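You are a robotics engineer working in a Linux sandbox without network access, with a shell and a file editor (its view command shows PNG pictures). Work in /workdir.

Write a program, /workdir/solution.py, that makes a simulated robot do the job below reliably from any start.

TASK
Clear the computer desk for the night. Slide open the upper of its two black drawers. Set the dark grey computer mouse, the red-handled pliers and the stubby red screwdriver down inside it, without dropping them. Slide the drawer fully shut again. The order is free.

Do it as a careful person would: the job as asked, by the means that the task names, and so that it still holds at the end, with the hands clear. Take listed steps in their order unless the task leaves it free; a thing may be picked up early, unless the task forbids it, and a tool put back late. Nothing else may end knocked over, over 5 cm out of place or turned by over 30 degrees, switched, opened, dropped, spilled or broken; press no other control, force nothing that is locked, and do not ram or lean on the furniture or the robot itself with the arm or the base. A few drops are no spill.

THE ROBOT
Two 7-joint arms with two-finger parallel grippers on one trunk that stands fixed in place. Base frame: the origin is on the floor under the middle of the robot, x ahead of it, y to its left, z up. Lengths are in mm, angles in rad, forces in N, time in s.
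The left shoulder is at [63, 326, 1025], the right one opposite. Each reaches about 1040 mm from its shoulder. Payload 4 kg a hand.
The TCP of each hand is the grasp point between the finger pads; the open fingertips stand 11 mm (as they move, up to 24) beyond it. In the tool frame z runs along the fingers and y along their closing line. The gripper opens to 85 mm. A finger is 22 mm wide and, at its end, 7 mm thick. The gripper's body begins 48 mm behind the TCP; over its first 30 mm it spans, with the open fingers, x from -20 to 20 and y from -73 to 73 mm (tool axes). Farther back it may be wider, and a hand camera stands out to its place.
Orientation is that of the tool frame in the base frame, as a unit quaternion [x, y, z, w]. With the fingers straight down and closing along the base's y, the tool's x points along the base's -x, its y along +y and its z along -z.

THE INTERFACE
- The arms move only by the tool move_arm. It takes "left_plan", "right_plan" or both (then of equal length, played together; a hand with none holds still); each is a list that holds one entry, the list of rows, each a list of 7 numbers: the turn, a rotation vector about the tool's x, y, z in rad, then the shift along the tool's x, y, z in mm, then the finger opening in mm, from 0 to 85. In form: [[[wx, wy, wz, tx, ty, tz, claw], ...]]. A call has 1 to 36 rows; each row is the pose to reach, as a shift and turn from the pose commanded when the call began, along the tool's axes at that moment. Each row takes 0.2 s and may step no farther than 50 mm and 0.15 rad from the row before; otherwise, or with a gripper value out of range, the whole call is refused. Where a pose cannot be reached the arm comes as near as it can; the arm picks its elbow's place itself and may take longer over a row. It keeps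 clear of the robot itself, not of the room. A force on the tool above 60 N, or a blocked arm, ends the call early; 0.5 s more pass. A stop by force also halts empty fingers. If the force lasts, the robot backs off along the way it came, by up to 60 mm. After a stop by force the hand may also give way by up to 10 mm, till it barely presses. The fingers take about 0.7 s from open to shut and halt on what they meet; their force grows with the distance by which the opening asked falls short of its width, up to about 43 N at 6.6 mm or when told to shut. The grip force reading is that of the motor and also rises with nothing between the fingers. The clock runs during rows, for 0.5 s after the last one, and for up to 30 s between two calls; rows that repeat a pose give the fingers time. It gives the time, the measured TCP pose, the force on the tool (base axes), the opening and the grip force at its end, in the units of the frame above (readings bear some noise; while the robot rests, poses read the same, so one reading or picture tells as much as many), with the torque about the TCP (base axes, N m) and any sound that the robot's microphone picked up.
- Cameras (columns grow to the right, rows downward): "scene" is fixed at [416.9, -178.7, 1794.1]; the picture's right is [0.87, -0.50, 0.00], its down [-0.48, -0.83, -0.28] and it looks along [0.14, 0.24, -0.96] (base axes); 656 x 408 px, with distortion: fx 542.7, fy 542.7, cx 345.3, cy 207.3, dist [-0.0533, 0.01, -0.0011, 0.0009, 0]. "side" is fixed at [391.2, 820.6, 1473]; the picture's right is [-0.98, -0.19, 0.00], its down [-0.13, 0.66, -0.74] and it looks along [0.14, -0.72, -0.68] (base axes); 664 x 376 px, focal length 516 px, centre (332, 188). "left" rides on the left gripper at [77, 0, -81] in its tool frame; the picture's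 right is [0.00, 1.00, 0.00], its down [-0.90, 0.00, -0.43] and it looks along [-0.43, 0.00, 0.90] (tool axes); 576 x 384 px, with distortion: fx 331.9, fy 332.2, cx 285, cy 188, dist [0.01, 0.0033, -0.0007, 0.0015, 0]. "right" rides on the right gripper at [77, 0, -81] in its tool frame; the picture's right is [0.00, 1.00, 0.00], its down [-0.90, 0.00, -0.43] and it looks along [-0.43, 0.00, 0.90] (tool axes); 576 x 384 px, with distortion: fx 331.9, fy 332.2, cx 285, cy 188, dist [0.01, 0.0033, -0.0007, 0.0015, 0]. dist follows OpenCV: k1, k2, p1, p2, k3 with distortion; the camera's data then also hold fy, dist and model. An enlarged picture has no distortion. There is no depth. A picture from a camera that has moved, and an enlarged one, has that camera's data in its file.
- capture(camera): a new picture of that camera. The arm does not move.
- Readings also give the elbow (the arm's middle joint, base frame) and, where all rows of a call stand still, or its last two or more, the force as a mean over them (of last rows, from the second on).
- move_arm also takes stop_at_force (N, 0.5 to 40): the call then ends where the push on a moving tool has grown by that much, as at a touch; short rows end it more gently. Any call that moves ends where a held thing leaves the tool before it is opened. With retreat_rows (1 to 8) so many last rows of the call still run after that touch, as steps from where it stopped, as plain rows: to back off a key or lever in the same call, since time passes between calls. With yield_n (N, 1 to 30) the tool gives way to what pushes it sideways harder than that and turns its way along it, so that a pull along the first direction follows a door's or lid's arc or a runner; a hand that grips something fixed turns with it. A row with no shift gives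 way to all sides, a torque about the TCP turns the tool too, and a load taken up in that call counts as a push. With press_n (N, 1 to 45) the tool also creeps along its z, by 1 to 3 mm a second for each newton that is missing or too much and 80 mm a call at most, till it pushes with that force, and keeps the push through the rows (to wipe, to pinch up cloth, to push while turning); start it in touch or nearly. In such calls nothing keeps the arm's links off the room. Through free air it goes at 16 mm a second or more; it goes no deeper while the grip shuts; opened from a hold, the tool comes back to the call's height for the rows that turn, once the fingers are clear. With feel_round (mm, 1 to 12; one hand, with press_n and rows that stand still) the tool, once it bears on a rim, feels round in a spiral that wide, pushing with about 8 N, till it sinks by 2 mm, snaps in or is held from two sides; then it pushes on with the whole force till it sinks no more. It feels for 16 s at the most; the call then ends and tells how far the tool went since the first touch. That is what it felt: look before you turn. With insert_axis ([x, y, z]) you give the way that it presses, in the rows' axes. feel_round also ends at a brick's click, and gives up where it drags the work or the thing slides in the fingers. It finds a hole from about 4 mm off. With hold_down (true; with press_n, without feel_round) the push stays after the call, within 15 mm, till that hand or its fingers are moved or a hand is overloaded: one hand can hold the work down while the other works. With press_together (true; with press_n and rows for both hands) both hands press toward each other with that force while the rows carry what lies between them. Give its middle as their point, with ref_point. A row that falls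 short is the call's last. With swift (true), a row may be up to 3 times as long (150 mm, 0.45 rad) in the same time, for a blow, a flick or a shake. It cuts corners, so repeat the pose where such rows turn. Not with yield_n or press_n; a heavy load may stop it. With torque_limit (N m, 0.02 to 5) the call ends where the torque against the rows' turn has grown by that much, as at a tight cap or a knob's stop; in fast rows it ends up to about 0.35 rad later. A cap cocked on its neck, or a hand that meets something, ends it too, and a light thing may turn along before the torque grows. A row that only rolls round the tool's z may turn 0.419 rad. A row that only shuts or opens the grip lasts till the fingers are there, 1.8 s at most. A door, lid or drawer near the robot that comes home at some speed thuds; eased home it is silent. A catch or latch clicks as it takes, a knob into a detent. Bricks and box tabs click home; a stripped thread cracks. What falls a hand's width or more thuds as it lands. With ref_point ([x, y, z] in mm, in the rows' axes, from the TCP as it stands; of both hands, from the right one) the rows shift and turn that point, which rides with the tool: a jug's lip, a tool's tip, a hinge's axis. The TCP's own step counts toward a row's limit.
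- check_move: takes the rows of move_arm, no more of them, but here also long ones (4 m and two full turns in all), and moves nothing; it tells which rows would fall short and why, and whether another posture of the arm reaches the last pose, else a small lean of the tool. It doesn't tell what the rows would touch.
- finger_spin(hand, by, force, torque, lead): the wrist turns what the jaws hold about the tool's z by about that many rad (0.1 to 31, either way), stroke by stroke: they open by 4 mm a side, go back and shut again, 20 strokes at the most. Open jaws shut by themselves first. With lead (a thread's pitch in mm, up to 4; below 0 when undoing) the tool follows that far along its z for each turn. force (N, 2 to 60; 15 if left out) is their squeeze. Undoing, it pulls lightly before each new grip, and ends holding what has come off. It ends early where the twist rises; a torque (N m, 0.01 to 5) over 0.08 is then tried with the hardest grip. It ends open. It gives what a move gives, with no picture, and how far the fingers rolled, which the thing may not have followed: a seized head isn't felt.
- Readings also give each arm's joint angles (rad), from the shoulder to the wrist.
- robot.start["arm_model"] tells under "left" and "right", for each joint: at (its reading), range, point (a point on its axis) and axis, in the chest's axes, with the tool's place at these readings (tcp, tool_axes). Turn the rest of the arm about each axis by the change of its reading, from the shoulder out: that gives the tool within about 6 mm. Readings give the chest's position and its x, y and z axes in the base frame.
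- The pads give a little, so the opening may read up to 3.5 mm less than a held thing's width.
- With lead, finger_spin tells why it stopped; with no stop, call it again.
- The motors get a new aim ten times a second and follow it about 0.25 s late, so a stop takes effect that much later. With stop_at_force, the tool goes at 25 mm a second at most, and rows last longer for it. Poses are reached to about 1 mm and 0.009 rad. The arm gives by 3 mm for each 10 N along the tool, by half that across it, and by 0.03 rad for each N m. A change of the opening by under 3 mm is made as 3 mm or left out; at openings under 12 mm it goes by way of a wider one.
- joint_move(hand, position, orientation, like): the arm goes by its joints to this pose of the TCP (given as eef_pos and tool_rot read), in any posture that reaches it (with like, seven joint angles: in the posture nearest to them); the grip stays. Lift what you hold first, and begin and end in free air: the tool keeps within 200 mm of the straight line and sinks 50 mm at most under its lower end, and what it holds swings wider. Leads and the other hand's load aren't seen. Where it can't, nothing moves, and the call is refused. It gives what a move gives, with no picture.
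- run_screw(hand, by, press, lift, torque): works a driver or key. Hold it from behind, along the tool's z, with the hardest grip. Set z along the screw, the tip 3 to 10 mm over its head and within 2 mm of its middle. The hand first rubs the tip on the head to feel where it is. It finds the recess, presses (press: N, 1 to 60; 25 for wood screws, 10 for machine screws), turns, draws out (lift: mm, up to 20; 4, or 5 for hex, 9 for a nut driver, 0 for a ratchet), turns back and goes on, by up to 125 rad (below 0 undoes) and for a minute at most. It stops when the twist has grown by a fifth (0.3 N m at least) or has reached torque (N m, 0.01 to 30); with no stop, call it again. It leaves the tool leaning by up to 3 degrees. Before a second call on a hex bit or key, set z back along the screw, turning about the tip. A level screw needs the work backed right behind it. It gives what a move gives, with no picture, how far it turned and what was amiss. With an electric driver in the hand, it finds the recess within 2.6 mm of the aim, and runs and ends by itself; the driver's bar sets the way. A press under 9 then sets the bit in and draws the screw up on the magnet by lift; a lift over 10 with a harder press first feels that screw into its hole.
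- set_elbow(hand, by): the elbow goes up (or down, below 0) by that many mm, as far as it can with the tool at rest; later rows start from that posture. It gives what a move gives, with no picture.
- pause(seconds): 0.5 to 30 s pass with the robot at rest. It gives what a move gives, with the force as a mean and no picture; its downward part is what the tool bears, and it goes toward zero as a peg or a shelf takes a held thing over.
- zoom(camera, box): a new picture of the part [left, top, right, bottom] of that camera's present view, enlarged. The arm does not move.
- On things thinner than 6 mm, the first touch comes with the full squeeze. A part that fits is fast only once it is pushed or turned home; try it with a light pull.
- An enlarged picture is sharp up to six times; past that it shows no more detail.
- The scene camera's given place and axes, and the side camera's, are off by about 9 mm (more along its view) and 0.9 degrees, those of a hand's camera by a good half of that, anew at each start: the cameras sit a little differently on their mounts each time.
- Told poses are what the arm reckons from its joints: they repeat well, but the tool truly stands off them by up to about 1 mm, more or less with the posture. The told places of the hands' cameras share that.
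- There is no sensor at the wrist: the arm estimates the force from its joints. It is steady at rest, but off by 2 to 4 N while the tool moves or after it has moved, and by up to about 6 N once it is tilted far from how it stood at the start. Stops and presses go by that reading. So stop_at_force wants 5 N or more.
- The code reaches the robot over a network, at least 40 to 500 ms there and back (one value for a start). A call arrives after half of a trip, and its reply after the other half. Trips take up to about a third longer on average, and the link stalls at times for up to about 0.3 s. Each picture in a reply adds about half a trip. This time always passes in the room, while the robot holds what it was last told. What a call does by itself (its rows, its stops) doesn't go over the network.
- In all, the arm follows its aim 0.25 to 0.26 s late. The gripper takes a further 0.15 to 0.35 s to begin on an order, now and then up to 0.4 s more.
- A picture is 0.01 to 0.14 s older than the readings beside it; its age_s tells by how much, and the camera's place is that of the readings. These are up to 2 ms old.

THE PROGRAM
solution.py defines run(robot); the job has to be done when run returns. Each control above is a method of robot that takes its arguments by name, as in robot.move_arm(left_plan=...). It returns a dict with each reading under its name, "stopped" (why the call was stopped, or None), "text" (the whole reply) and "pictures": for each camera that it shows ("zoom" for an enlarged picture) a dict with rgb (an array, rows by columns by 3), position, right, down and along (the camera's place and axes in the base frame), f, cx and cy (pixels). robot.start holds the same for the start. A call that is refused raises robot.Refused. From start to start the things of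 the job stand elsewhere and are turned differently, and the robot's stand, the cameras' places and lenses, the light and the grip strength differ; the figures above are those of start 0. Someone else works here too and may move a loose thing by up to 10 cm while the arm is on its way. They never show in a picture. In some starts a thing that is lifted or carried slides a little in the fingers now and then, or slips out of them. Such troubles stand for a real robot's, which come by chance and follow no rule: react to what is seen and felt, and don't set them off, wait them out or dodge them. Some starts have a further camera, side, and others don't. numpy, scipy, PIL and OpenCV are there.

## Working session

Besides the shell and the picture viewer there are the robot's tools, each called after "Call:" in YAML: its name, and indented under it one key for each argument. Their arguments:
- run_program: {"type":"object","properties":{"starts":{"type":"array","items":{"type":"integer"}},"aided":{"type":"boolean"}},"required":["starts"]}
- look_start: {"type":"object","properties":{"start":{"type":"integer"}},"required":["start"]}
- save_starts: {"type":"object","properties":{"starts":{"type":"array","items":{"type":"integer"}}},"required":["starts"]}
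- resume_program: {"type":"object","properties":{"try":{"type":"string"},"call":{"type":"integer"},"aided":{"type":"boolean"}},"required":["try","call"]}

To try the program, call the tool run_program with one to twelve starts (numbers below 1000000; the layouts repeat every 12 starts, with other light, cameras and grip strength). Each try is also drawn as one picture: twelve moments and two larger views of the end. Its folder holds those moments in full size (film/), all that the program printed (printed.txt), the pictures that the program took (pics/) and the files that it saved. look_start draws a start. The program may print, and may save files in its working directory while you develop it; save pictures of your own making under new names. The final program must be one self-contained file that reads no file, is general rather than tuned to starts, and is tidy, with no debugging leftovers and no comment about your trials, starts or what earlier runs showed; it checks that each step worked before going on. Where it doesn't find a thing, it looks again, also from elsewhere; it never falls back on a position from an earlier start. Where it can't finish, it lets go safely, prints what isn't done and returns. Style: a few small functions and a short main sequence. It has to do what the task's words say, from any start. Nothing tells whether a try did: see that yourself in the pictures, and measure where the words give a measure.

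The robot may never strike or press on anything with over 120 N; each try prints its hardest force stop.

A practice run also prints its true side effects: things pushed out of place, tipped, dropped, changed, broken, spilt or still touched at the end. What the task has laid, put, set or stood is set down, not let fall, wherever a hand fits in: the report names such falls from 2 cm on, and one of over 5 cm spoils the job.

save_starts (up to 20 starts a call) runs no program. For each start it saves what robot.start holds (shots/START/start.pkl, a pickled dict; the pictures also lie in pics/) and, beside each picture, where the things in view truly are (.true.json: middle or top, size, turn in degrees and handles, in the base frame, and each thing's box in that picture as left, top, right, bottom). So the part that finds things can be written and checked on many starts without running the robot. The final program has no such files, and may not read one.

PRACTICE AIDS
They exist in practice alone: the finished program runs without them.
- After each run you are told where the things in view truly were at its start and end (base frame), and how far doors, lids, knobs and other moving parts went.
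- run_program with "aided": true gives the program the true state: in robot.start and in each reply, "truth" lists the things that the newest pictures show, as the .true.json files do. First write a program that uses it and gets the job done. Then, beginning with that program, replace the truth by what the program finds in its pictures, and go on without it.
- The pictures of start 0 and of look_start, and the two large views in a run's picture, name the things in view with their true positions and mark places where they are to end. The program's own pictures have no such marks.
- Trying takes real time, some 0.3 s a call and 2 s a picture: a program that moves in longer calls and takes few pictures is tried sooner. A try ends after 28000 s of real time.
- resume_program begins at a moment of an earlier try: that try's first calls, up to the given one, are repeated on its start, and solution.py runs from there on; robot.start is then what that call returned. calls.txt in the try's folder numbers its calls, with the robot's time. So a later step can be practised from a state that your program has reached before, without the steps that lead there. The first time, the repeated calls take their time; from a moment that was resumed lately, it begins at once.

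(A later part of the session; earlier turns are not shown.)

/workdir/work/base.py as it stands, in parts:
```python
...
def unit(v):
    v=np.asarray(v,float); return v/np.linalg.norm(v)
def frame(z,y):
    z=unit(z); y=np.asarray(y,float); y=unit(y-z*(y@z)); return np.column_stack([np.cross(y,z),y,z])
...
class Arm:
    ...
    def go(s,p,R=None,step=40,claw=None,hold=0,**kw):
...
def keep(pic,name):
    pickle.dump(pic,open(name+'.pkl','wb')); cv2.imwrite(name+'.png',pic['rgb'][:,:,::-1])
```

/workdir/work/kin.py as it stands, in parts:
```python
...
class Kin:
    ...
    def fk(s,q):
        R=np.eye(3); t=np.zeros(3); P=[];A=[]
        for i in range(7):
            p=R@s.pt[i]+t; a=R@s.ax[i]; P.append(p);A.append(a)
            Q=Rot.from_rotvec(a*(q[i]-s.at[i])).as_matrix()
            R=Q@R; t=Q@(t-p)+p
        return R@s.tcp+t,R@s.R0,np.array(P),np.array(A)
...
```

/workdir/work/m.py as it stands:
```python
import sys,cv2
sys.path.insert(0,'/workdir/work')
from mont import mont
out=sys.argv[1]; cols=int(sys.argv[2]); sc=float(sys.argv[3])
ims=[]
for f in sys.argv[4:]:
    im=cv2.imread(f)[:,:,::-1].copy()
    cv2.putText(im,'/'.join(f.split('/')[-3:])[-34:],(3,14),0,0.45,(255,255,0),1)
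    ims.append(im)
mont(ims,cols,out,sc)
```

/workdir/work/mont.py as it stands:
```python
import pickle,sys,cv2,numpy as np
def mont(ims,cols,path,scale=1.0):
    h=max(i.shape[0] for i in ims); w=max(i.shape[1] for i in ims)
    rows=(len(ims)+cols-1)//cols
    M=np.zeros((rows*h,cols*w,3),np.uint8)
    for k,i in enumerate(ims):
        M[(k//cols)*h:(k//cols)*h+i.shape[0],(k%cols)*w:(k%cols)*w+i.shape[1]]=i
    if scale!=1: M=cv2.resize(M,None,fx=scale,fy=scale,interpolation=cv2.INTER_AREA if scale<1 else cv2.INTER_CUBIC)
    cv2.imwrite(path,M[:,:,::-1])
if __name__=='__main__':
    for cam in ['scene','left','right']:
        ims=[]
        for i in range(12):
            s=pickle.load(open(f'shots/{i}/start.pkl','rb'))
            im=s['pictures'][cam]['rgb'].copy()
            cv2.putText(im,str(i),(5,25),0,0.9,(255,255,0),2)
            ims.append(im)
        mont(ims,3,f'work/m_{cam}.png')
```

View /workdir/work/v.png

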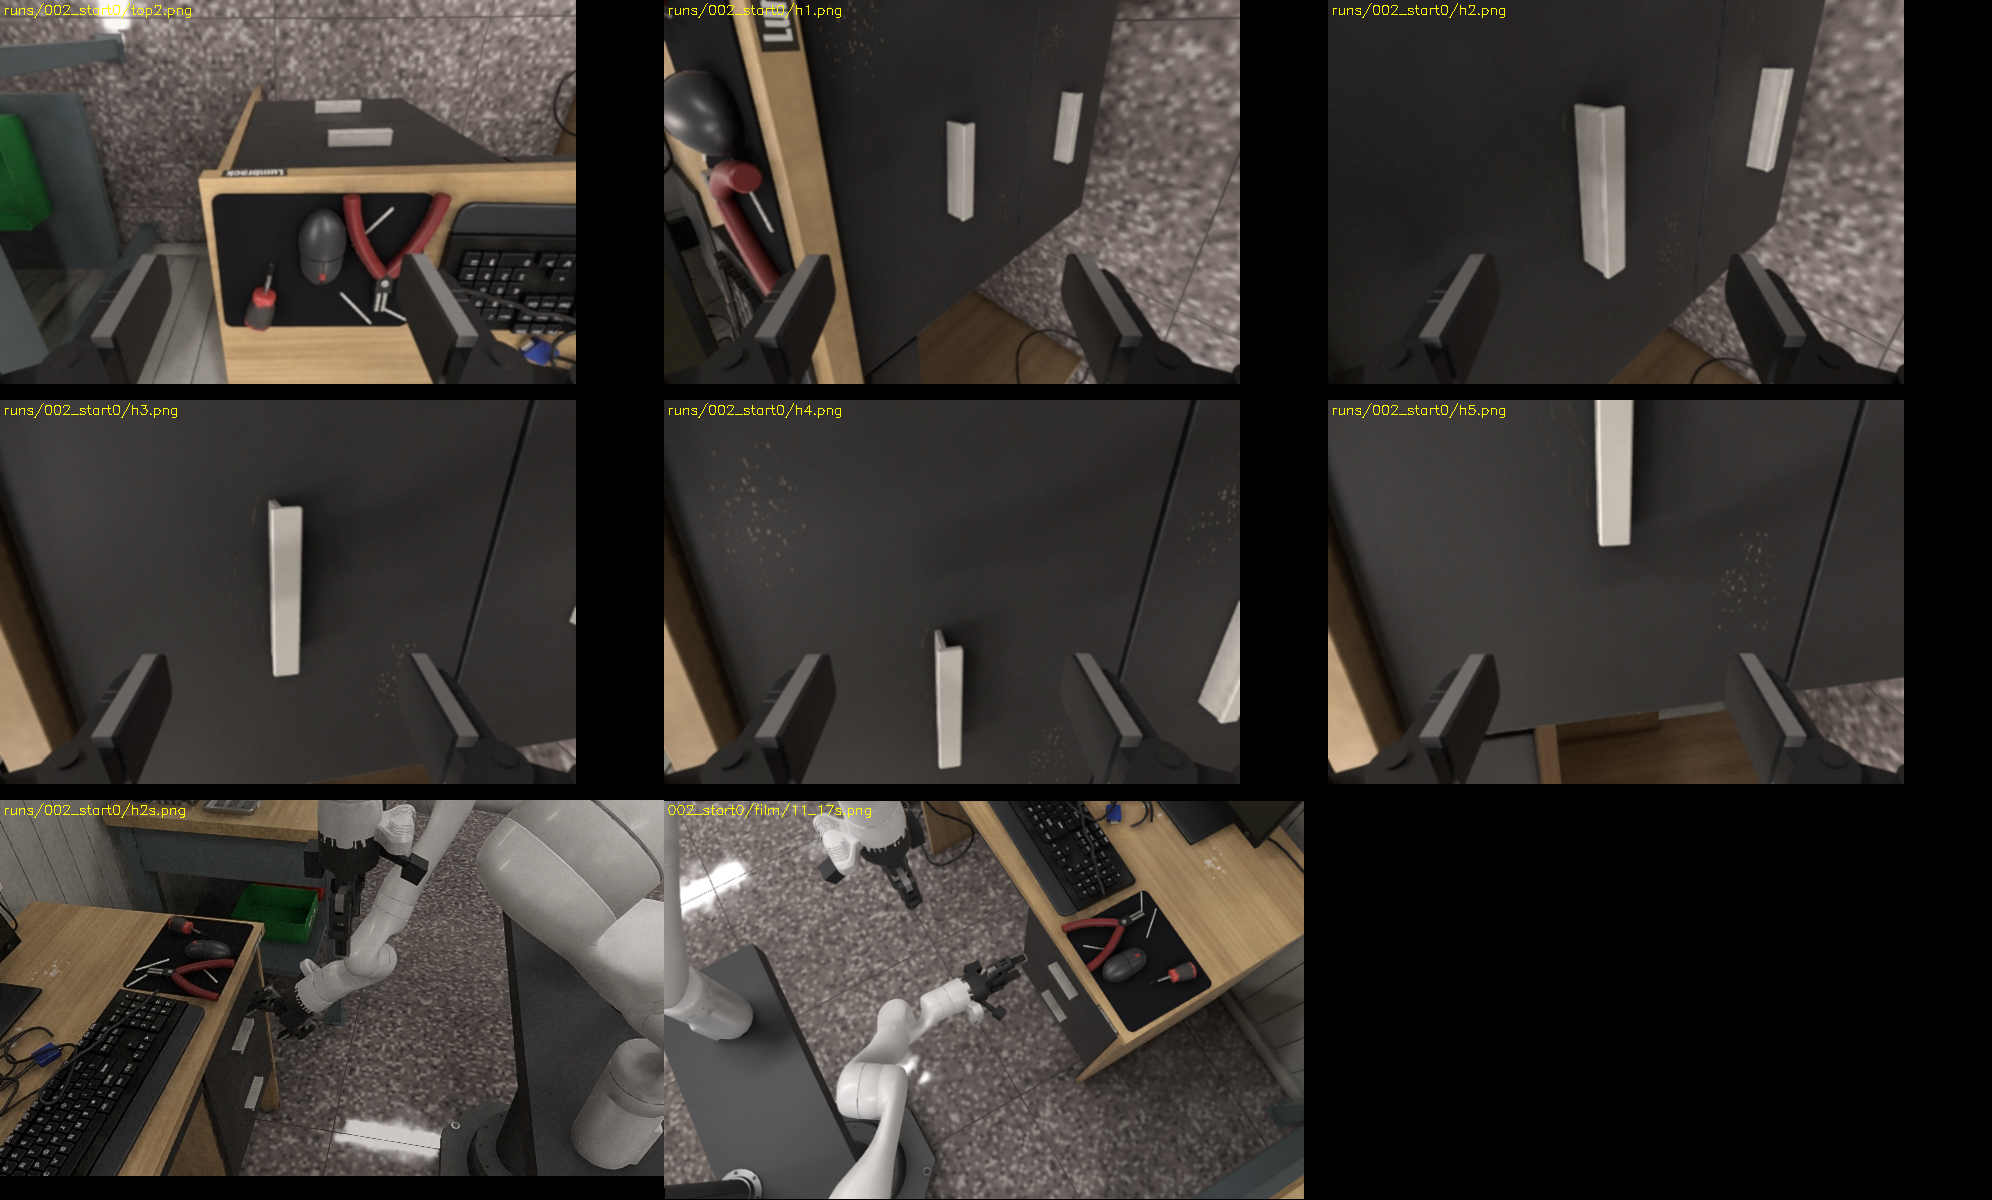

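```bash
cd /workdir; cat > work/geo.py <<'E'
import numpy as np,cv2,pickle
np.set_printoptions(precision=1,suppress=True,linewidth=200)
def load(f): return pickle.load(open(f,'rb'))
def camK(p): return np.array([[p['f'],0,p['cx']],[0,p.get('fy',p['f']),p['cy']],[0,0,1.]]),np.array(p.get('dist',np.zeros(5)),float)
def rays(p,uv):
    K,d=camK(p); n=cv2.undistortPoints(np.asarray(uv,float).reshape(-1,1,2),K,d).reshape(-1,2)
    v=n[:,:1]*p['right']+n[:,1:]*p['down']+p['along']; return v/np.linalg.norm(v,axis=1)[:,None]
def proj(p,X):
    K,d=camK(p); c=(np.asarray(X,float).reshape(-1,3)-p['position'])@np.array([p['right'],p['down'],p['along']]).T
    return cv2.projectPoints(c,np.zeros(3),np.zeros(3),K,d)[0].reshape(-1,2)
def tri(obs):
    A=np.zeros((3,3));b=np.zeros(3)
    for p,uv in obs:
        v=rays(p,uv)[0]; M=np.eye(3)-np.outer(v,v); A+=M; b+=M@p['position']
    X=np.linalg.solve(A,b)
    return X,[np.round(np.linalg.norm(proj(p,X)[0]-uv),1) for p,uv in obs]
def onz(p,uv,z):
    v=rays(p,uv); return p['position']+v*((z-p['position'][2])/v[:,2])[:,None]
def ortho(p,x0,x1,y0,y1,z,res=1.0):
    # rows: x decreasing ; cols: y decreasing
    xs=np.arange(x1,x0,-res); ys=np.arange(y1,y0,-res)
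    X,Y=np.meshgrid(xs,ys,indexing='ij'); P=np.stack([X,Y,np.full_like(X,z)],-1).reshape(-1,3)
    uv=proj(p,P).reshape(len(xs),len(ys),2).astype(np.float32)
    return cv2.remap(p['rgb'],uv[...,0],uv[...,1],cv2.INTER_CUBIC)
E
cat > work/t2.py <<'E'
import sys; sys.path.insert(0,'work')
from geo import *
d='runs/002_start0/'
h1,h2,h3,h4,h5,top=[load(d+n+'.pkl') for n in ['h1','h2','h3','h4','h5','top2']]
print('front top right',tri([(h1,(960-664,125)),(h2,(1603-1328,109)),(h3,(274,508-400)),(h4,(939-664,648-400))]))
print('front bot right',tri([(h1,(974-664,123)),(h2,(1624-1328,106)),(h3,(302,507-400)),(h4,(962-664,647-400))]))
print('back top right',tri([(h1,(947-664,122)),(h2,(1575-1328,104)),(h3,(269,501-400)),(h4,(936-664,631-400))]))
print('front top left',tri([(h1,(963-664,221)),(h2,(1608-1328,278)),(h3,(274,676-400)),(h4,(940-664,768-400)),(h5,(1599-1328,546-400))]))
print('front bot left',tri([(h1,(972-664,215)),(h2,(1624-1328,268)),(h3,(299,674-400)),(h4,(961-664,767-400)),(h5,(1630-1328,545-400))]))
print('back top left',tri([(h1,(948-664,213)),(h2,(1584-1328,262))]))
print('desk corner',onz(top,[(199,179),(575,182),(227,383)],750))
E
python3 work/t2.py
```

```text
front top right (array([736.6,  48.6, 592.9]), [np.float64(1.9), np.float64(5.0), np.float64(1.1), np.float64(1.4)])
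front bot right (array([733.6,  48.2, 580.1]), [np.float64(0.5), np.float64(2.2), np.float64(0.7), np.float64(2.6)])
back top right (array([755.2,  49.1, 592.5]), [np.float64(0.5), np.float64(1.6), np.float64(1.1), np.float64(1.0)])
front top left (array([731.2, 143.8, 594.6]), [np.float64(0.4), np.float64(2.5), np.float64(0.8), np.float64(1.8), np.float64(3.2)])
front bot left (array([731.3, 144.4, 580.2]), [np.float64(1.0), np.float64(0.8), np.float64(0.3), np.float64(0.2), np.float64(2.2)])
back top left (array([753.6, 145.1, 592.4]), [np.float64(0.3), np.float64(0.5)])
desk corner [[ 739.4 -119.6  750. ]
 [ 743.9  290.2  750. ]
 [1084.4 -115.2  750. ]]
```

```bash
cd /workdir; cat > work/e2.py <<'E'
def run(robot):
    a=Arm(robot,'right')
    T={t['name']:t for t in robot.start['truth']}
    h=np.array(T['desk upper drawer']['handles'][0]); h[2]=587
    out=unit(T['desk upper drawer']['axis'])
    t=np.radians(8)
    R=frame(-out*np.cos(t)+[0,0,-np.sin(t)],[0,0,-1])
    a.go([600,50,750],frame([1,0,-1],[0,0,-1]))
    a.go(h-R[:,2]*40,R,claw=40)
    r=a.go(h+R[:,2]*10,R,step=5,stop_at_force=6); print(r['text'])
    a.go(a.p-R[:,2]*3,R)
    r=a.go(a.p,R,claw=0,hold=3); print(r['text'])
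    keep(robot.capture(camera='right')['pictures']['right'],'g1')
    p0=a.p.copy()
    for d in [10,30,60,100,150,200,250,300]:
        r=a.go(p0+out*d,R,step=15,yield_n=10)
        print([t.get('now') for t in r['truth'] if t['name']=='desk upper drawer'], r['right_tool_rot'], r['text'].split('chest axes')[1][60:])
    keep(robot.capture(camera='scene')['pictures']['scene'],'s1')
    keep(robot.capture(camera='side')['pictures']['side'],'s2')
    keep(robot.capture(camera='left')['pictures']['left'],'l1')
    b=Arm(robot,'left')
    b.go([500,120,900]); keep(robot.capture(camera='left')['pictures']['left'],'l2')
    b.go([550,220,900]); keep(robot.capture(camera='left')['pictures']['left'],'l3')
    b.go([600,120,900],frame([-.4,0,-.9],[0,1,0])); keep(robot.capture(camera='left')['pictures']['left'],'l4')
E
cat work/base.py work/e2.py > solution.py
```

```text
(no output)
```

Call:
run_program:
  starts: [0]
  aided: true

```text
start 0: the program ran to its end; ended at 25 s after 23 calls; force stops 0; side effects: desk drawer1 is still touched; picture: runs/003_start0/film.png
truly, at the start (base frame, mm): desk upper drawer middle [902.0, 95.0, 542.0], slid to 0.0 (shut 0.0, open 362.0); computer mouse middle [820.0, 20.0, 770.0], turned 0.0 degrees; pliers middle [836.0, 126.0, 762.0], turned 0.0 degrees; stubby screwdriver middle [893.0, -50.0, 769.0], turned 168.0 degrees
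truly, at the end (base frame, mm): desk upper drawer middle [670.0, 91.0, 542.0], slid to 231.9 (shut 0.0, open 362.0); computer mouse middle [820.0, 20.0, 770.0], turned 0.0 degrees; desk upper drawer top [769.0, 93.0, 470.0], turned 1.0 degrees; pliers middle [836.0, 126.0, 762.0], turned 0.0 degrees; stubby screwdriver middle [893.0, -50.0, 769.0], turned 168.0 degrees; notebook middle [698.0, 85.0, 476.0], turned 29.0 degrees; loose cable tie middle [799.0, 79.0, 754.0]; pliers' moving handle middle [817.0, 71.0, 764.0], turned to -0.0 degrees (shut 0.0, open 25.0); mouse mat middle [859.0, 20.0, 751.0], turned 0.0 degrees; loose cable tie middle [928.0, 72.0, 754.0]; loose cable tie middle [938.0, 125.0, 754.0]; keyboard enter key middle [874.0, 361.0, 774.0], slid to -0.0 (shut 0.0, open 3.0); computer keyboard middle [863.0, 413.0, 765.0], turned -92.0 degrees; loose data lead middle [958.0, 334.0, 778.0]
truly, parts that move: desk upper drawer slides from 0 (shut) to 362 (open) mm: 0 at the start, 0 to 231.9 on the way, 231.9 at the end; pliers' moving handle turns from 0 (shut) to 25 (open) degrees: -0 at the start, -0 to -0 on the way, -0 at the end; keyboard enter key slides from 0 (shut) to 3 (open) mm: -0 at the start, -0 to -0 on the way, -0 at the end; desk lower drawer slides from 0 (shut) to 362 (open) mm: 0 at the start, 0 to 0 on the way, 0 at the end
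9.1] t=10.7 pos=[715.5, 92.3, 589.1] F=[0.5, 1.5, 3.1] w=14.9 g=42.5 q=[0.841, 1.845, -0.072, 0.846, 2.257, 1.189, 1.962] elb=[333.9, -32.1, 910.9] stop=None
[8.3] [0.536, -0.526, 0.461, -0.472] , 1.0]]
go [693.7  91.9 589.1] t=11.7 pos=[692.1, 91.9, 589.2] F=[0.4, -0.4, 4.8] w=14.9 g=43.1 q=[0.869, 1.824, -0.075, 0.929, 2.246, 1.236, 1.922] elb=[327.1, -22.1, 920.1] stop=None
[31.5] [0.538, -0.527, 0.46, -0.471] 
go [663.7  91.3 589.1] t=12.7 pos=[663.3, 91.4, 589.3] F=[-1.7, -0.2, 3.8] w=14.9 g=42.9 q=[0.906, 1.805, -0.082, 1.012, 2.224, 1.292, 1.878] elb=[317.0, -11.0, 928.1] stop=None
[60.4] [0.538, -0.527, 0.46, -0.47] 
go [623.7  90.5 589.1] t=13.8 pos=[623.2, 90.4, 589.1] F=[-1.3, -0.2, 1.8] w=15.1 g=42.8 q=[0.958, 1.784, -0.096, 1.115, 2.189, 1.36, 1.826] elb=[301.0, 3.9, 937.1] stop=None
[100.3] [0.54, -0.529, 0.458, -0.467] 
go [573.7  89.5 589.1] t=15.2 pos=[573.5, 89.6, 589.2] F=[-0.2, 2.5, -4.9] w=15.1 g=42.6 q=[1.028, 1.77, -0.12, 1.213, 2.135, 1.44, 1.768] elb=[278.0, 20.9, 942.1] stop=None
[149.9] [0.539, -0.531, 0.458, -0.466] , 1.0]]
go [523.7  88.5 589.1] t=16.6 pos=[523.6, 88.6, 589.3] F=[-1.3, 1.6, -4.5] w=15.1 g=42.8 q=[1.103, 1.768, -0.152, 1.288, 2.075, 1.515, 1.716] elb=[250.9, 35.9, 942.9] stop=None
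[200.0] [0.539, -0.531, 0.459, -0.466] , 1.0]]
go [473.7  87.5 589.1] t=18.6 pos=[492.0, 87.9, 589.4] F=[0.0, 4.2, -6.2] w=15.1 g=42.7 q=[0.951, 1.845, -0.468, 1.319, 2.344, 1.787, 1.845] elb=[300.1, -2.9, 914.0] stop=None
[231.8, None] [0.539, -0.529, 0.459, -0.467] , 1.0]]
go [423.8  86.5 589.1] t=19.3 pos=[491.8, 87.8, 589.3] F=[-2.7, 0.9, 0.9] w=14.9 g=42.4 q=[0.956, 1.85, -0.464, 1.311, 2.344, 1.791, 1.843] elb=[298.9, -2.9, 912.1] stop=stopped in row 1 (right hand): the arm was blocked (hand on something outside); the commanded pose is now the measured one
[231.9, None] [0.537, -0.528, 0.46, -0.47] so far: 1
stopped in row 1 (right hand): the arm was blocked (hand on something outside); the commanded pose is now the measured one
go [500 120 900] t=21.7 pos=[500.1, 119.5, 899.6] F=[0.4, 0.2, 0.8] w=85.2 g=0.1 q=[2.862, -1.009, 1.735, 1.613, 1.009, 1.41, 1.901] elb=[403.0, 414.9, 1254.1] stop=None
go [550 220 900] t=23.0 pos=[550.2, 220.6, 900.7] F=[-1.2, -2.6, 0.7] w=85.2 g=0.0 q=[2.655, -1.044, 1.714, 1.559, 1.035, 1.45, 2.14] elb=[385.0, 487.0, 1242.0] stop=None
go [600 120 900] t=25.0 pos=[589.7, 140.3, 899.6] F=[0.7, -0.7, 1.0] w=85.2 g=0.1 q=[3.06, -1.311, 1.614, 0.815, 1.108, 1.96, 2.33] elb=[465.0, 350.8, 1139.1] stop=None
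```

```bash
cd /workdir; d=runs/003_start0; grep -v '^left_\|^chest' $d/printed.txt | head -48 | cut -c1-250; python3 work/m.py work/v.png 3 1 $d/g1.png $d/s1.png $d/s2.png $d/l1.png $d/l2.png $d/l3.png $d/l4.png
```

```text
go [600  50 750] t=3.4 pos=[599.5, 51.1, 750.0] F=[-3.6, 1.3, 4.6] w=85.2 g=0.1 q=[0.649, 1.054, -0.358, 1.651, 1.834, 0.834, 2.342] elb=[353.9, -114.1, 1235.0] stop=None
go [691.4  92.2 592.6] t=5.2 pos=[691.2, 92.2, 592.9] F=[-4.3, -0.2, 1.5] w=40.1 g=0.0 q=[0.855, 1.81, -0.105, 0.948, 2.267, 1.248, 1.93] elb=[332.1, -25.0, 926.1] stop=None
go [740.9  93.2 585.6] t=7.7 pos=[726.2, 92.0, 587.6] F=[-7.9, -1.4, 1.3] w=39.6 g=0.1 q=[0.826, 1.852, -0.075, 0.81, 2.26, 1.157, 1.988] elb=[337.9, -36.8, 908.1] stop=stopped in row 9 (right hand): the force on the tool changed by as much as was as
t: 7.7
right_eef_pos: [726.2, 92.0, 587.6]
right_tool_rot: [0.539, -0.528, 0.459, -0.469]
right_ft_force: [-7.9, -1.4, 1.3]
right_torque: [-0.65, -0.19, 0.24]
right_grip_width: 39.6
right_grasp_force: 0.1
right_joint angles: [0.826, 1.852, -0.075, 0.81, 2.26, 1.157, 1.988]
right_elbow: [337.9, -36.8, 908.1]
right joints allow a turn about the tool's z of: [5.411, -1.047]
stopped in row 9 (right hand): the force on the tool changed by as much as was asked; the commanded pose now lies on the row's line, as far along as the tool got
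go [723.2  91.9 588. ] t=8.4 pos=[723.3, 92.3, 588.2] F=[-6.1, -1.2, 0.8] w=40.1 g=0.1 q=[0.829, 1.847, -0.075, 0.824, 2.26, 1.164, 1.979] elb=[337.9, -35.0, 911.0] stop=None
go [723.3  92.3 588.2] t=9.8 pos=[723.7, 92.5, 589.1] F=[-6.0, -0.7, 3.2] w=14.9 g=42.7 q=[0.831, 1.854, -0.073, 0.813, 2.26, 1.169, 1.981] elb=[337.0, -34.9, 908.1] stop=None
t: 9.8
right_eef_pos: [723.7, 92.5, 589.1]
right_tool_rot: [0.537, -0.526, 0.461, -0.471]
right_ft_force: [-6.0, -0.7, 3.2]
right_mean force: [-6.3, -0.79, 2.59]
right_torque: [-0.67, -0.52, 0.12]
right_grip_width: 14.9
right_grasp_force: 42.7
right_joint angles: [0.831, 1.854, -0.073, 0.813, 2.26, 1.169, 1.981]
right_elbow: [337.0, -34.9, 908.1]
right joints allow a turn about the tool's z of: [5.411, -1.047]
go [713.7  92.3 589.1] t=10.7 pos=[715.5, 92.3, 589.1] F=[0.5, 1.5, 3.1] w=14.9 g=42.5 q=[0.841, 1.845, -0.072, 0.846, 2.257, 1.189, 1.962] elb=[333.9, -32.1, 910.9] stop=None
[8.3] [0.536, -0.526, 0.461, -0.472] , 1.0]]
go [693.7  91.9 589.1] t=11.7 pos=[692.1, 91.9, 589.2] F=[0.4, -0.4, 4.8] w=14.9 g=43.1 q=[0.869, 1.824, -0.075, 0.929, 2.246, 1.236, 1.922] elb=[327.1, -22.1, 920.1] stop=None
[31.5] [0.538, -0.527, 0.46, -0.471] 
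go [663.7  91.3 589.1] t=12.7 pos=[663.3, 91.4, 589.3] F=[-1.7, -0.2, 3.8] w=14.9 g=42.9 q=[0.906, 1.805, -0.082, 1.012, 2.224, 1.292, 1.878] elb=[317.0, -11.0, 928.1] stop=None
[60.4] [0.538, -0.527, 0.46, -0.47] 
go [623.7  90.5 589.1] t=13.8 pos=[623.2, 90.4, 589.1] F=[-1.3, -0.2, 1.8] w=15.1 g=42.8 q=[0.958, 1.784, -0.096, 1.115, 2.189, 1.36, 1.826] elb=[301.0, 3.9, 937.1] stop=None
[100.3] [0.54, -0.529, 0.458, -0.467] 
go [573.7  89.5 589.1] t=15.2 pos=[573.5, 89.6, 589.2] F=[-0.2, 2.5, -4.9] w=15.1 g=42.6 q=[1.028, 1.77, -0.12, 1.213, 2.135, 1.44, 1.768] elb=[278.0, 20.9, 942.1] stop=None
[149.9] [0.539, -0.531, 0.458, -0.466] , 1.0]]
go [523.7  88.5 589.1] t=16.6 pos=[523.6, 88.6, 589.3] F=[-1.3, 1.6, -4.5] w=15.1 g=42.8 q=[1.103, 1.768, -0.152, 1.288, 2.075, 1.515, 1.716] elb=[250.9, 35.9, 942.9] stop=None
[200.0] [0.539, -0.531, 0.459, -0.466] , 1.0]]
go [473.7  87.5 589.1] t=18.6 pos=[492.0, 87.9, 589.4] F=[0.0, 4.2, -6.2] w=15.1 g=42.7 q=[0.951, 1.845, -0.468, 1.319, 2.344, 1.787, 1.845] elb=[300.1, -2.9, 914.0] stop=None
[231.8, None] [0.539, -0.529, 0.459, -0.467] , 1.0]]
go [423.8  86.5 589.1] t=19.3 pos=[491.8, 87.8, 589.3] F=[-2.7, 0.9, 0.9] w=14.9 g=42.4 q=[0.956, 1.85, -0.464, 1.311, 2.344, 1.791, 1.843] elb=[298.9, -2.9, 912.1] stop=stopped in row 1 (right hand): the arm was blocked (hand on something outside); 
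[231.9, None] [0.537, -0.528, 0.46, -0.47] so far: 1
stopped in row 1 (right hand): the arm was blocked (hand on something outside); the commanded pose is now the measured one
go [500 120 900] t=21.7 pos=[500.1, 119.5, 899.6] F=[0.4, 0.2, 0.8] w=85.2 g=0.1 q=[2.862, -1.009, 1.735, 1.613, 1.009, 1.41, 1.901] elb=[403.0, 414.9, 1254.1] stop=None
go [550 220 900] t=23.0 pos=[550.2, 220.6, 900.7] F=[-1.2, -2.6, 0.7] w=85.2 g=0.0 q=[2.655, -1.044, 1.714, 1.559, 1.035, 1.45, 2.14] elb=[385.0, 487.0, 1242.0] stop=None
go [600 120 900] t=25.0 pos=[589.7, 140.3, 899.6] F=[0.7, -0.7, 1.0] w=85.2 g=0.1 q=[3.06, -1.311, 1.614, 0.815, 1.108, 1.96, 2.33] elb=[465.0, 350.8, 1139.1] stop=None
```

View /workdir/work/v.png

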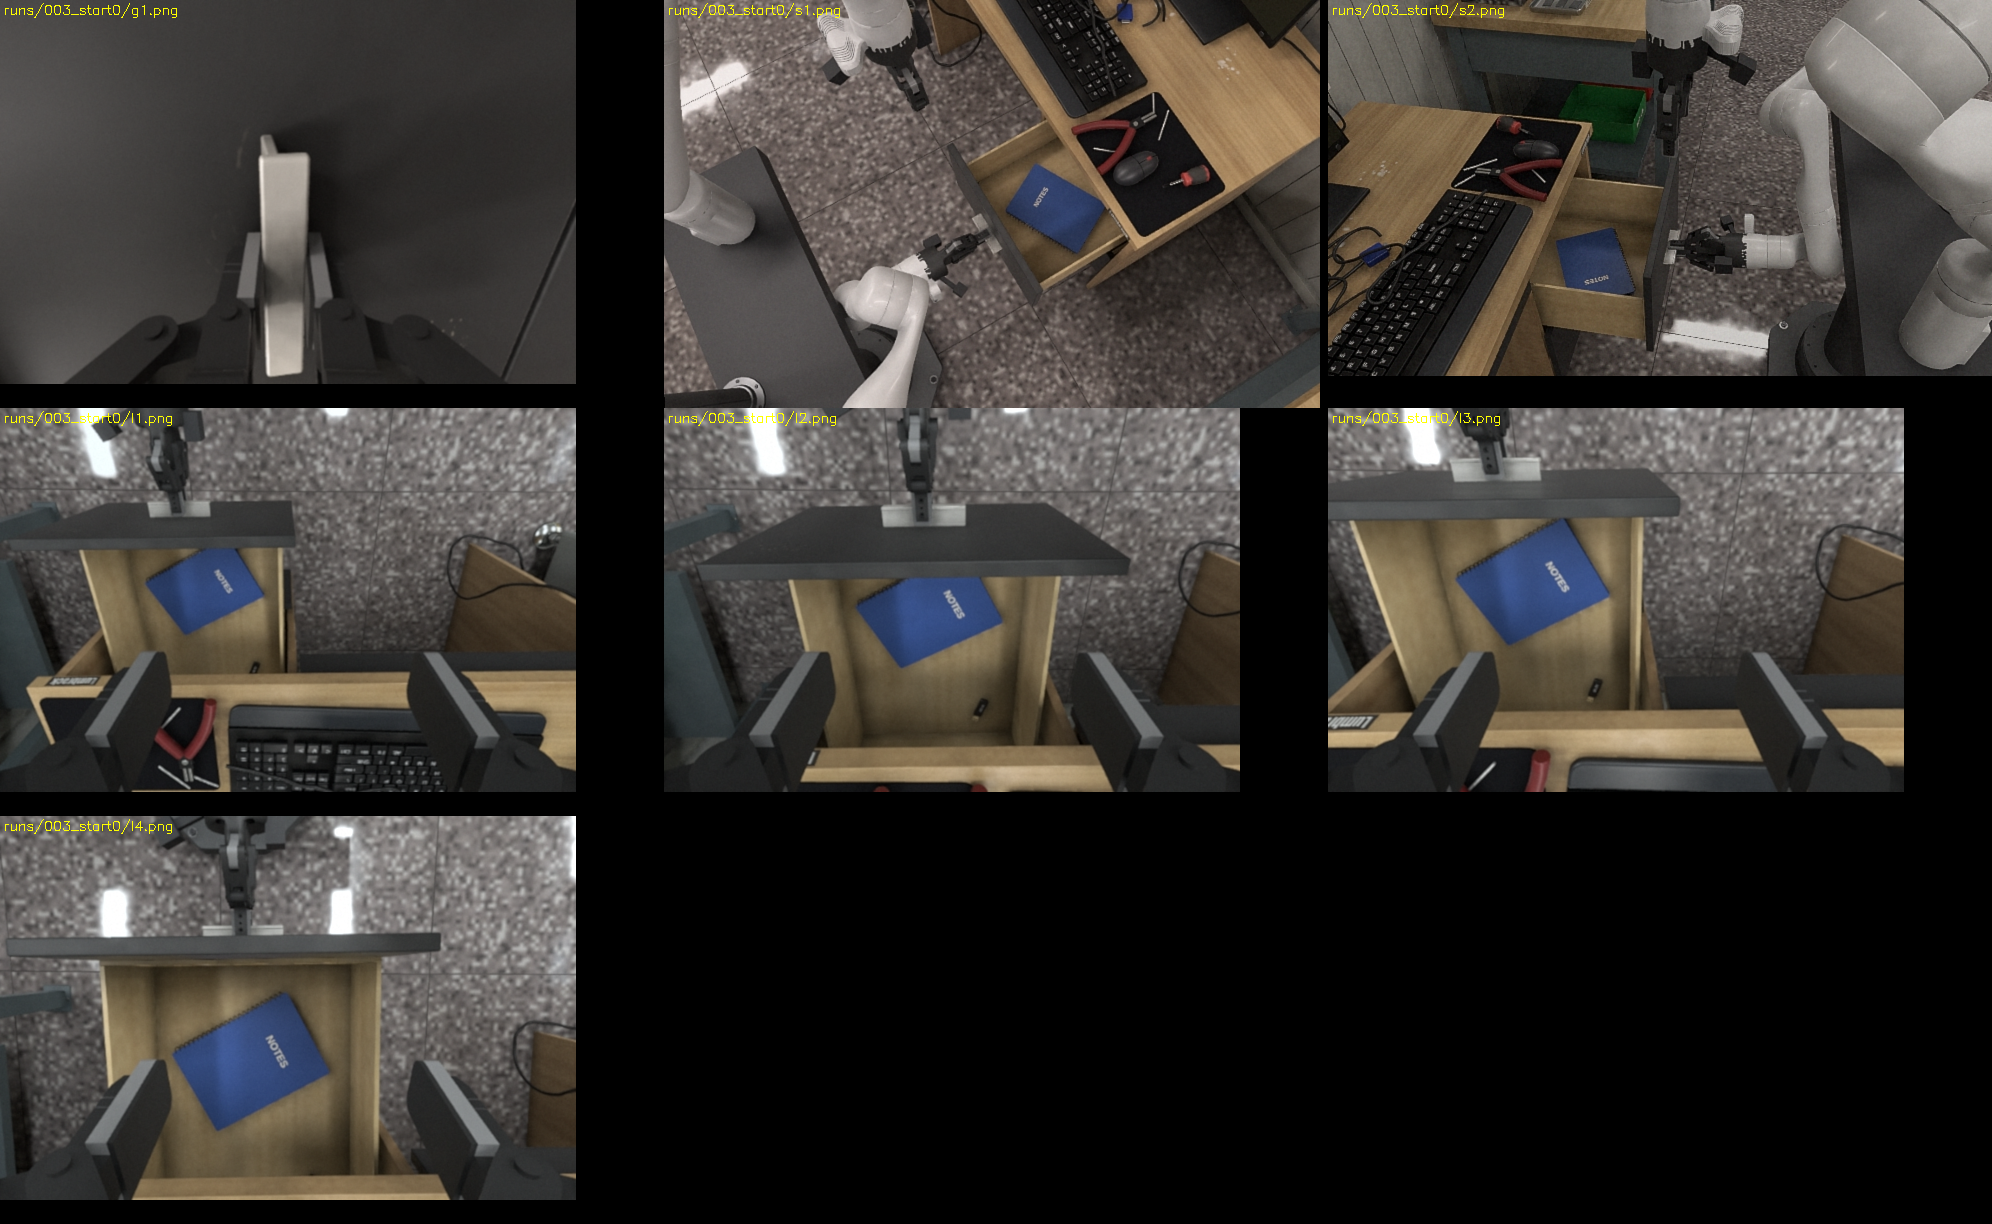

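```bash
cd /workdir; cat > work/t3.py <<'E'
import sys; sys.path.insert(0,'work')
from geo import *
d='runs/003_start0/'
l1,l2,l3,l4,s1,s2=[load(d+n+'.pkl') for n in ['l1','l2','l3','l4','s1','s2']]
def T(n,o):
    X,e=tri(o); print(n,X,[float(x) for x in e])
T('panel top left front',[(l1,(295,531-408)),(l2,(1129-664,558-408)),(l3,(1680-1328,497-408)),(l4,(440,933-816))])
T('panel top left back',[(l1,(295,548-408)),(l2,(1129-664,574-408)),(l3,(1679-1328,515-408)),(l4,(440,950-816))])
T('panel top right back',[(l2,(698-664,579-408)),(l4,(8,955-816))])
T('panel bottom left front',[(l1,(291,502-408)),(l2,(1046-664,503-408)),(l3,(1646-1328,469-408))])
T('nb corner',[(l1,(264,596-408)),(l2,(1002-664,622-408)),(l3,(1610-1328,596-408)),(l4,(330,1071-816))])
T('nb corner2',[(l1,(187,634-408)),(l2,(902-664,667-408)),(l3,(1510-1328,644-408)),(l4,(219,1131-816))])
T('nb corner3',[(l1,(146,579-408)),(l2,(857-664,605-408)),(l3,(1457-1328,577-408)),(l4,(173,1052-816))])
T('usb',[(l1,(255,667-408)),(l2,(981-664,708-408)),(l3,(1595-1328,690-408))])
for z in [560,580,600,620,640]:
  print(z,'left wall',onz(l1,[(281,550-408),(283,670-408)],z)[:,:2].ravel(),onz(l2,[(1058-664,578-408),(1049-664,665-408)],z)[:,:2].ravel(),onz(l3,[(1639-1328,520-408)],z)[:,:2].ravel(),onz(l4,[(379,960-816),(377,1170-816)],z)[:,:2].ravel())
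  print(z,'right wall',onz(l1,[(83,550-408),(108,660-408)],z)[:,:2].ravel(),onz(l2,[(792-664,580-408)],z)[:,:2].ravel(),onz(l3,[(1353-1328,522-408)],z)[:,:2].ravel(),onz(l4,[(103,962-816)],z)[:,:2].ravel())
print('floor',onz(l4,[(157,965-816),(349,962-816),(350,1170-816)],470),onz(l2,[(850-664,742-408),(1013-664,733-408)],470))
print('desk edge',onz(l1,[(28,688-408),(500,683-408)],750),onz(l3,[(1400-1328,728-408),(1700-1328,721-408)],750),onz(l4,[(135,1196-816),(135,1178-816)],750))
# plate
print('plate',[ (z,onz(s1,[(756-664,147),(868-664,380),(726-664,160)],z)) for z in (720,740,760)])
E
python3 work/t3.py; python3 - <<'E'
import json,glob
seen={}
for f in glob.glob('/workdir/shots/*/pics/*.true.json'):
    n=int(f.split('/')[3])
    if n%12 not in (0,): continue
    for t in json.load(open(f))['things']:
        t.pop('box',None); seen.setdefault((t['name'],str(t['centre']) if 'centre' in t else ''),t)
for k,t in seen.items(): print(t)
E
```

```text
panel top left front [514.3 272.5 710.6] [3.5, 2.6, 2.3, 0.9]
panel top left back [529.4 272.  716.6] [0.8, 1.0, 1.0, 1.1]
panel top right back [535.  -97.1 714.8] [1.5, 1.6]
panel bottom left front [516.6 269.5 452.3] [0.9, 0.6, 0.8]
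nb corner [712.6 213.4 479. ] [0.1, 1.1, 0.9, 0.9]
nb corner2 [818.4  29.7 467.7] [0.3, 0.4, 0.4, 0.6]
nb corner3 [681.1 -39.7 473. ] [2.1, 1.5, 1.0, 1.3]
usb [907.7 185.3 481.5] [2.1, 1.0, 2.3]
560 left wall [583.1 251.8 848.8 255.3] [597.1 268.3 743.4 275.3] [567.8 252.7] [534.5 264.  828.6 270.9]
560 right wall [ 584.4 -101.7  823.9 -111.8] [601.  -96.7] [ 572.1 -111.1] [538.3 -99.8]
580 left wall [576.7 252.  833.1 255.4] [588.8 261.2 728.2 267.9] [563.3 251.2] [534.9 258.4 815.7 264.9]
580 right wall [578.  -89.1 809.1 -98.8] [592.6 -86.5] [567.4 -95.4] [538.6 -89. ]
600 left wall [570.3 252.3 817.4 255.5] [580.6 254.1 713.  260.5] [558.9 249.7] [535.3 252.8 802.8 259. ]
600 right wall [571.6 -76.4 794.3 -85.8] [584.2 -76.3] [562.8 -79.7] [538.8 -78.1]
620 left wall [563.9 252.5 801.7 255.7] [572.4 247.1 697.8 253.1] [554.4 248.2] [535.8 247.2 790.  253.1]
620 right wall [565.2 -63.8 779.4 -72.8] [575.7 -66. ] [558.1 -63.9] [539.1 -67.3]
640 left wall [557.6 252.8 786.  255.8] [564.1 240.  682.7 245.6] [549.9 246.7] [536.2 241.5 777.1 247.2]
640 right wall [558.8 -51.1 764.6 -59.8] [567.3 -55.8] [553.4 -48.2] [539.4 -56.5]
floor [[541.4 -63.3 470. ]
 [535.7 241.9 470. ]
 [886.8 251.8 470. ]] [[1017.1  -93.7  470. ]
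 [ 989.   255.6  470. ]]
desk edge [[ 733.  -115.5  750. ]
 [ 721.2  568.7  750. ]] [[724.5  17.2 750. ]
 [713.9 302.5 750. ]] [[729.3  18.6 750. ]
 [713.8  19.3 750. ]]
plate [(720, array([[169.5, 487.4, 720. ],
       [170.9, -66.4, 720. ],
       [100.8, 492.7, 720. ]])), (740, array([[174.1, 475. , 740. ],
       [175.5, -68.5, 740. ],
       [106.7, 480.2, 740. ]])), (760, array([[178.7, 462.6, 760. ],
       [180.1, -70.6, 760. ],
       [112.6, 467.7, 760. ]]))]
{'name': 'desk upper drawer', 'centre': [902.0, 95.0, 542.0], 'handles': [[731.0, 93.0, 589.0]], 'moves': 'slides', 'axis': [-1.0, -0.02, 0.0], 'now': 0.0, 'shut_open': [0.0, 362.0]}
{'name': 'computer mouse', 'centre': [820.0, 20.0, 770.0], 'size': [102.0, 54.0, 35.0], 'yaw': 0.0, 'tilt': 0, 'foot_top_z': [753.0, 788.0]}
{'name': 'pliers', 'centre': [836.0, 126.0, 762.0], 'size': [171.0, 73.0, 24.0], 'yaw': 0.0, 'tilt': 2, 'foot_top_z': [747.0, 776.0]}
{'name': 'stubby screwdriver', 'centre': [893.0, -50.0, 769.0], 'size': [95.0, 36.0, 33.0], 'yaw': 168.0, 'tilt': 0, 'foot_top_z': [753.0, 786.0], 'handles': [[918.0, -56.0, 769.0]]}
```

View /workdir/runs/003_start0/film.png

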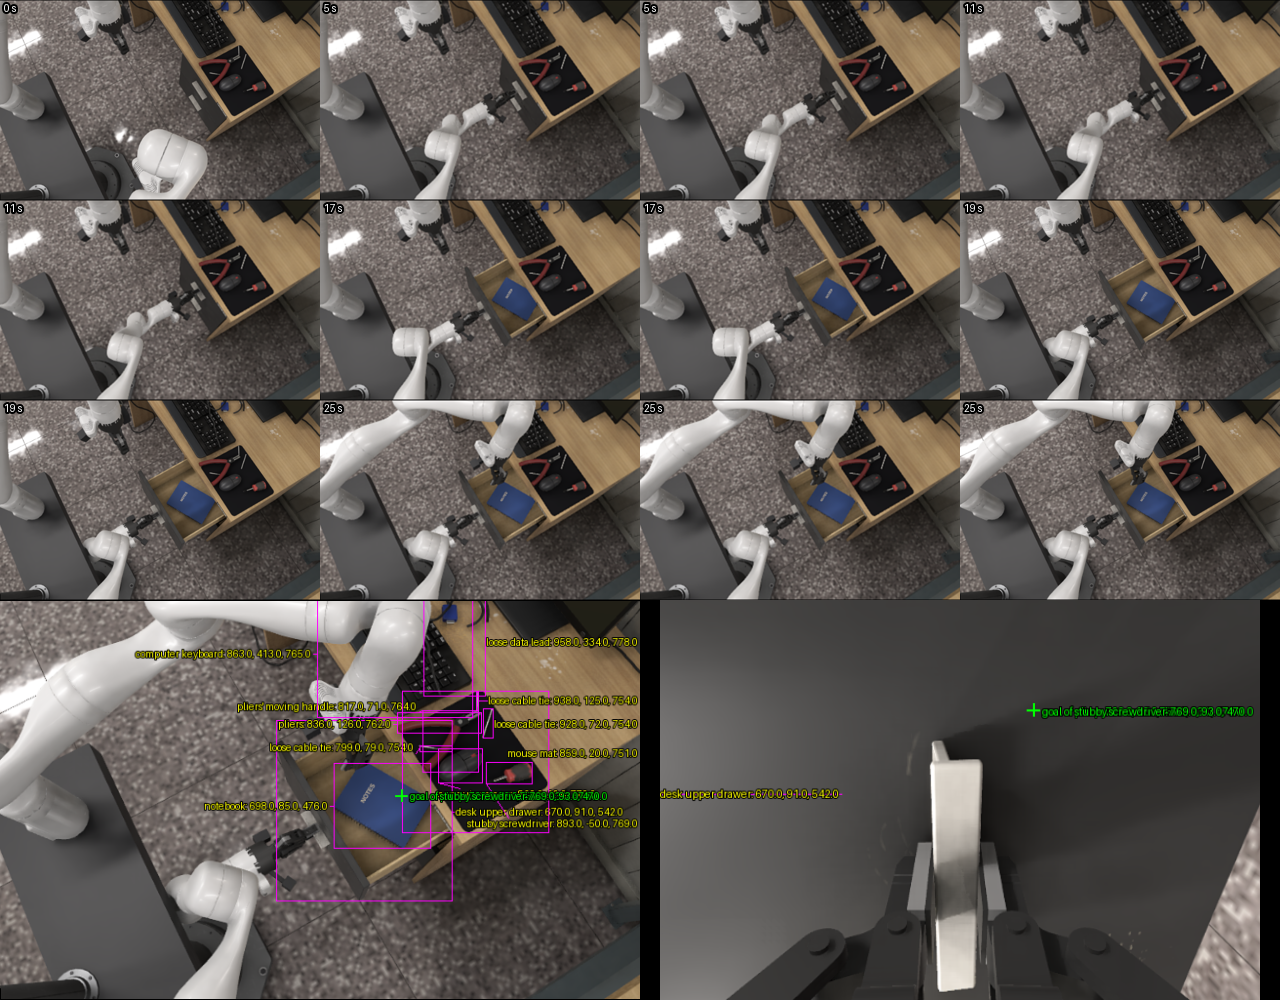

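```bash
cd /workdir; cat > work/t4.py <<'E'
import sys; sys.path.insert(0,'work')
from kin import *; from base import frame
np.set_printoptions(precision=2,suppress=True,linewidth=200)
for i in range(20):
    s=pickle.load(open(f'shots/{i}/start.pkl','rb'))
    if i<12 or i==19: print(i,np.array(s['left_joint angles']),np.array(s['right_joint angles']), s['left_tool_rot'])
s=pickle.load(open('shots/0/start.pkl','rb'))
for side,sg in [('left',1),('right',-1)]:
    K=Kin(s,side)
    print(side,'zero',K.fk(np.zeros(7))[2].round(1).tolist(),K.fk(np.zeros(7))[3].round(2).tolist(),K.fk(np.zeros(7))[1].round(2).tolist())
    for seed in ([0,.5,0,1.4,0,.8,0],[0,.5,0,-1.4,0,.8,0],[0,-.5,0,1.4,0,.8,0],[0,.5,0,1.4,0,-.8,0]):
        x,R,P,A=K.fk(np.array(seed)); print(seed,x,P[3],R[:,2],R[:,0])
E
python3 work/t4.py
```

```text
0 [ 2.45 -0.81  1.45  1.54  0.81  1.68  2.2 ] [-0.12  0.33 -0.77  1.49  0.23  1.42  2.48] [-0.001, 1.0, 0.0, 0.0]
1 [-0.56  0.77 -1.18  1.43  0.71  1.41  2.51] [-0.18  0.54 -0.83  1.38  0.4   1.39  2.49] [0.0, 1.0, 0.0, -0.001]
2 [-0.58  0.48 -1.11  1.54  0.44  1.4   2.57] [ 0.02  0.38 -0.67  1.47  0.23  1.38  2.44] [0.0, 1.0, 0.0, 0.0]
3 [-0.2   0.44 -0.67  1.47  0.27  1.33  2.65] [-0.37  0.49 -0.91  1.52  0.39  1.32  2.57] [0.0, 1.0, -0.001, 0.0]
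4 [ 0.5   0.53  0.8   1.54 -0.4   1.23 -2.79] [-0.33  0.71 -0.93  1.38  0.57  1.33  2.52] [0.0, 1.0, -0.001, -0.001]
5 [-0.03  0.24 -0.55  1.53  0.13  1.4   2.62] [-0.25  0.56 -0.87  1.49  0.44  1.29  2.47] [0.001, 1.0, 0.002, -0.001]
6 [-0.5   0.49 -1.04  1.54  0.43  1.36  2.56] [-0.24  0.55 -0.9   1.4   0.42  1.4   2.48] [0.0, 1.0, 0.001, 0.0]
7 [-0.4   0.36  0.38  1.52 -0.13  1.29 -2.34] [ 0.93  0.49  0.03  1.31 -0.02  1.34  2.24] [0.0, 1.0, 0.0, 0.0]
8 [-0.3   0.43 -0.74  1.57  0.3   1.25  2.66] [ 0.03  0.37 -0.67  1.43  0.23  1.42  2.44] [0.0, 1.0, 0.0, 0.0]
9 [-0.34  0.52 -0.9   1.52  0.41  1.3   2.53] [-0.2   0.57 -0.84  1.46  0.43  1.29  2.46] [0.0, 1.0, 0.0, 0.0]
10 [-0.13  0.51 -0.68  1.46  0.32  1.28  2.57] [-0.23  0.51 -0.86  1.35  0.38  1.45  2.53] [0.0, 1.0, 0.0, 0.0]
11 [-0.28  0.48 -0.74  1.6   0.34  1.2   2.61] [-0.43  0.58 -1.12  1.49  0.52  1.4   2.44] [0.0, 1.0, 0.0, 0.0]
19 [-0.41  0.42  0.38  1.42 -0.16  1.32 -2.34] [ 0.88  0.43  0.02  1.23 -0.01  1.49  2.28] [0.0, 1.0, 0.0, 0.0]
left zero [[60.1, 330.0, 896.6], [60.1, 335.3, 1025.0], [60.1, 341.8, 1235.4], [60.1, 335.4, 1445.8], [60.2, 329.1, 1654.2], [60.1, 328.9, 1760.1], [60.2, 328.7, 1927.6]] [[0.0, 0.0, -1.0], [0.0, 1.0, 0.0], [-0.0, 0.0, 1.0], [0.0, 1.0, -0.0], [-0.0, 0.0, 1.0], [0.0, 1.0, -0.0], [-0.0, 0.0, 1.0]] [[-1.0, -0.0, -0.0], [0.0, -1.0, 0.0], [-0.0, 0.0, 1.0]]
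[0, 0.5, 0, 1.4, 0, 0.8, 0] [ 691.54  328.73 1012.8 ] [ 261.87  335.41 1394.25] [ 0.43  0.   -0.9 ] [0.9  0.   0.43]
[0, 0.5, 0, -1.4, 0, 0.8, 0] [ -15.2   328.81 1897.6 ] [ 261.87  335.41 1394.25] [-0.1  0.   1. ] [-1.   0.  -0.1]
[0, -0.5, 0, 1.4, 0, 0.8, 0] [ 411.54  328.74 1549.74] [-141.59  335.43 1394.27] [ 0.99  0.   -0.13] [0.13 0.   0.99]
[0, 0.5, 0, 1.4, 0, -0.8, 0] [ 835.2   328.7  1432.97] [ 261.87  335.41 1394.25] [ 0.89 -0.    0.45] [-0.45  0.    0.89]
right zero [[60.1, -330.0, 896.6], [60.1, -335.3, 1025.0], [60.1, -341.7, 1235.3], [60.1, -335.3, 1445.8], [60.1, -329.0, 1654.2], [60.1, -328.8, 1760.1], [60.1, -328.6, 1927.5]] [[0.0, 0.0, 1.0], [-0.0, 1.0, 0.0], [0.0, -0.0, -1.0], [-0.0, 1.0, 0.0], [0.0, -0.0, -1.0], [-0.0, 1.0, -0.0], [-0.0, -0.0, -1.0]] [[-1.0, 0.0, 0.0], [-0.0, -1.0, 0.0], [0.0, 0.0, 1.0]]
[0, 0.5, 0, 1.4, 0, 0.8, 0] [ 691.58 -328.57 1012.81] [ 261.8  -335.33 1394.29] [ 0.43  0.   -0.9 ] [0.9  0.   0.43]
[0, 0.5, 0, -1.4, 0, 0.8, 0] [ -15.35 -328.63 1897.7 ] [ 261.8  -335.33 1394.29] [-0.1  0.   1. ] [-1.  -0.  -0.1]
[0, -0.5, 0, 1.4, 0, 0.8, 0] [ 411.57 -328.59 1549.75] [-141.65 -335.35 1394.22] [ 0.99  0.   -0.13] [0.13 0.   0.99]
[0, 0.5, 0, 1.4, 0, -0.8, 0] [ 835.08 -328.57 1433.02] [ 261.8  -335.33 1394.29] [0.89 0.   0.45] [-0.45 -0.    0.89]
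```

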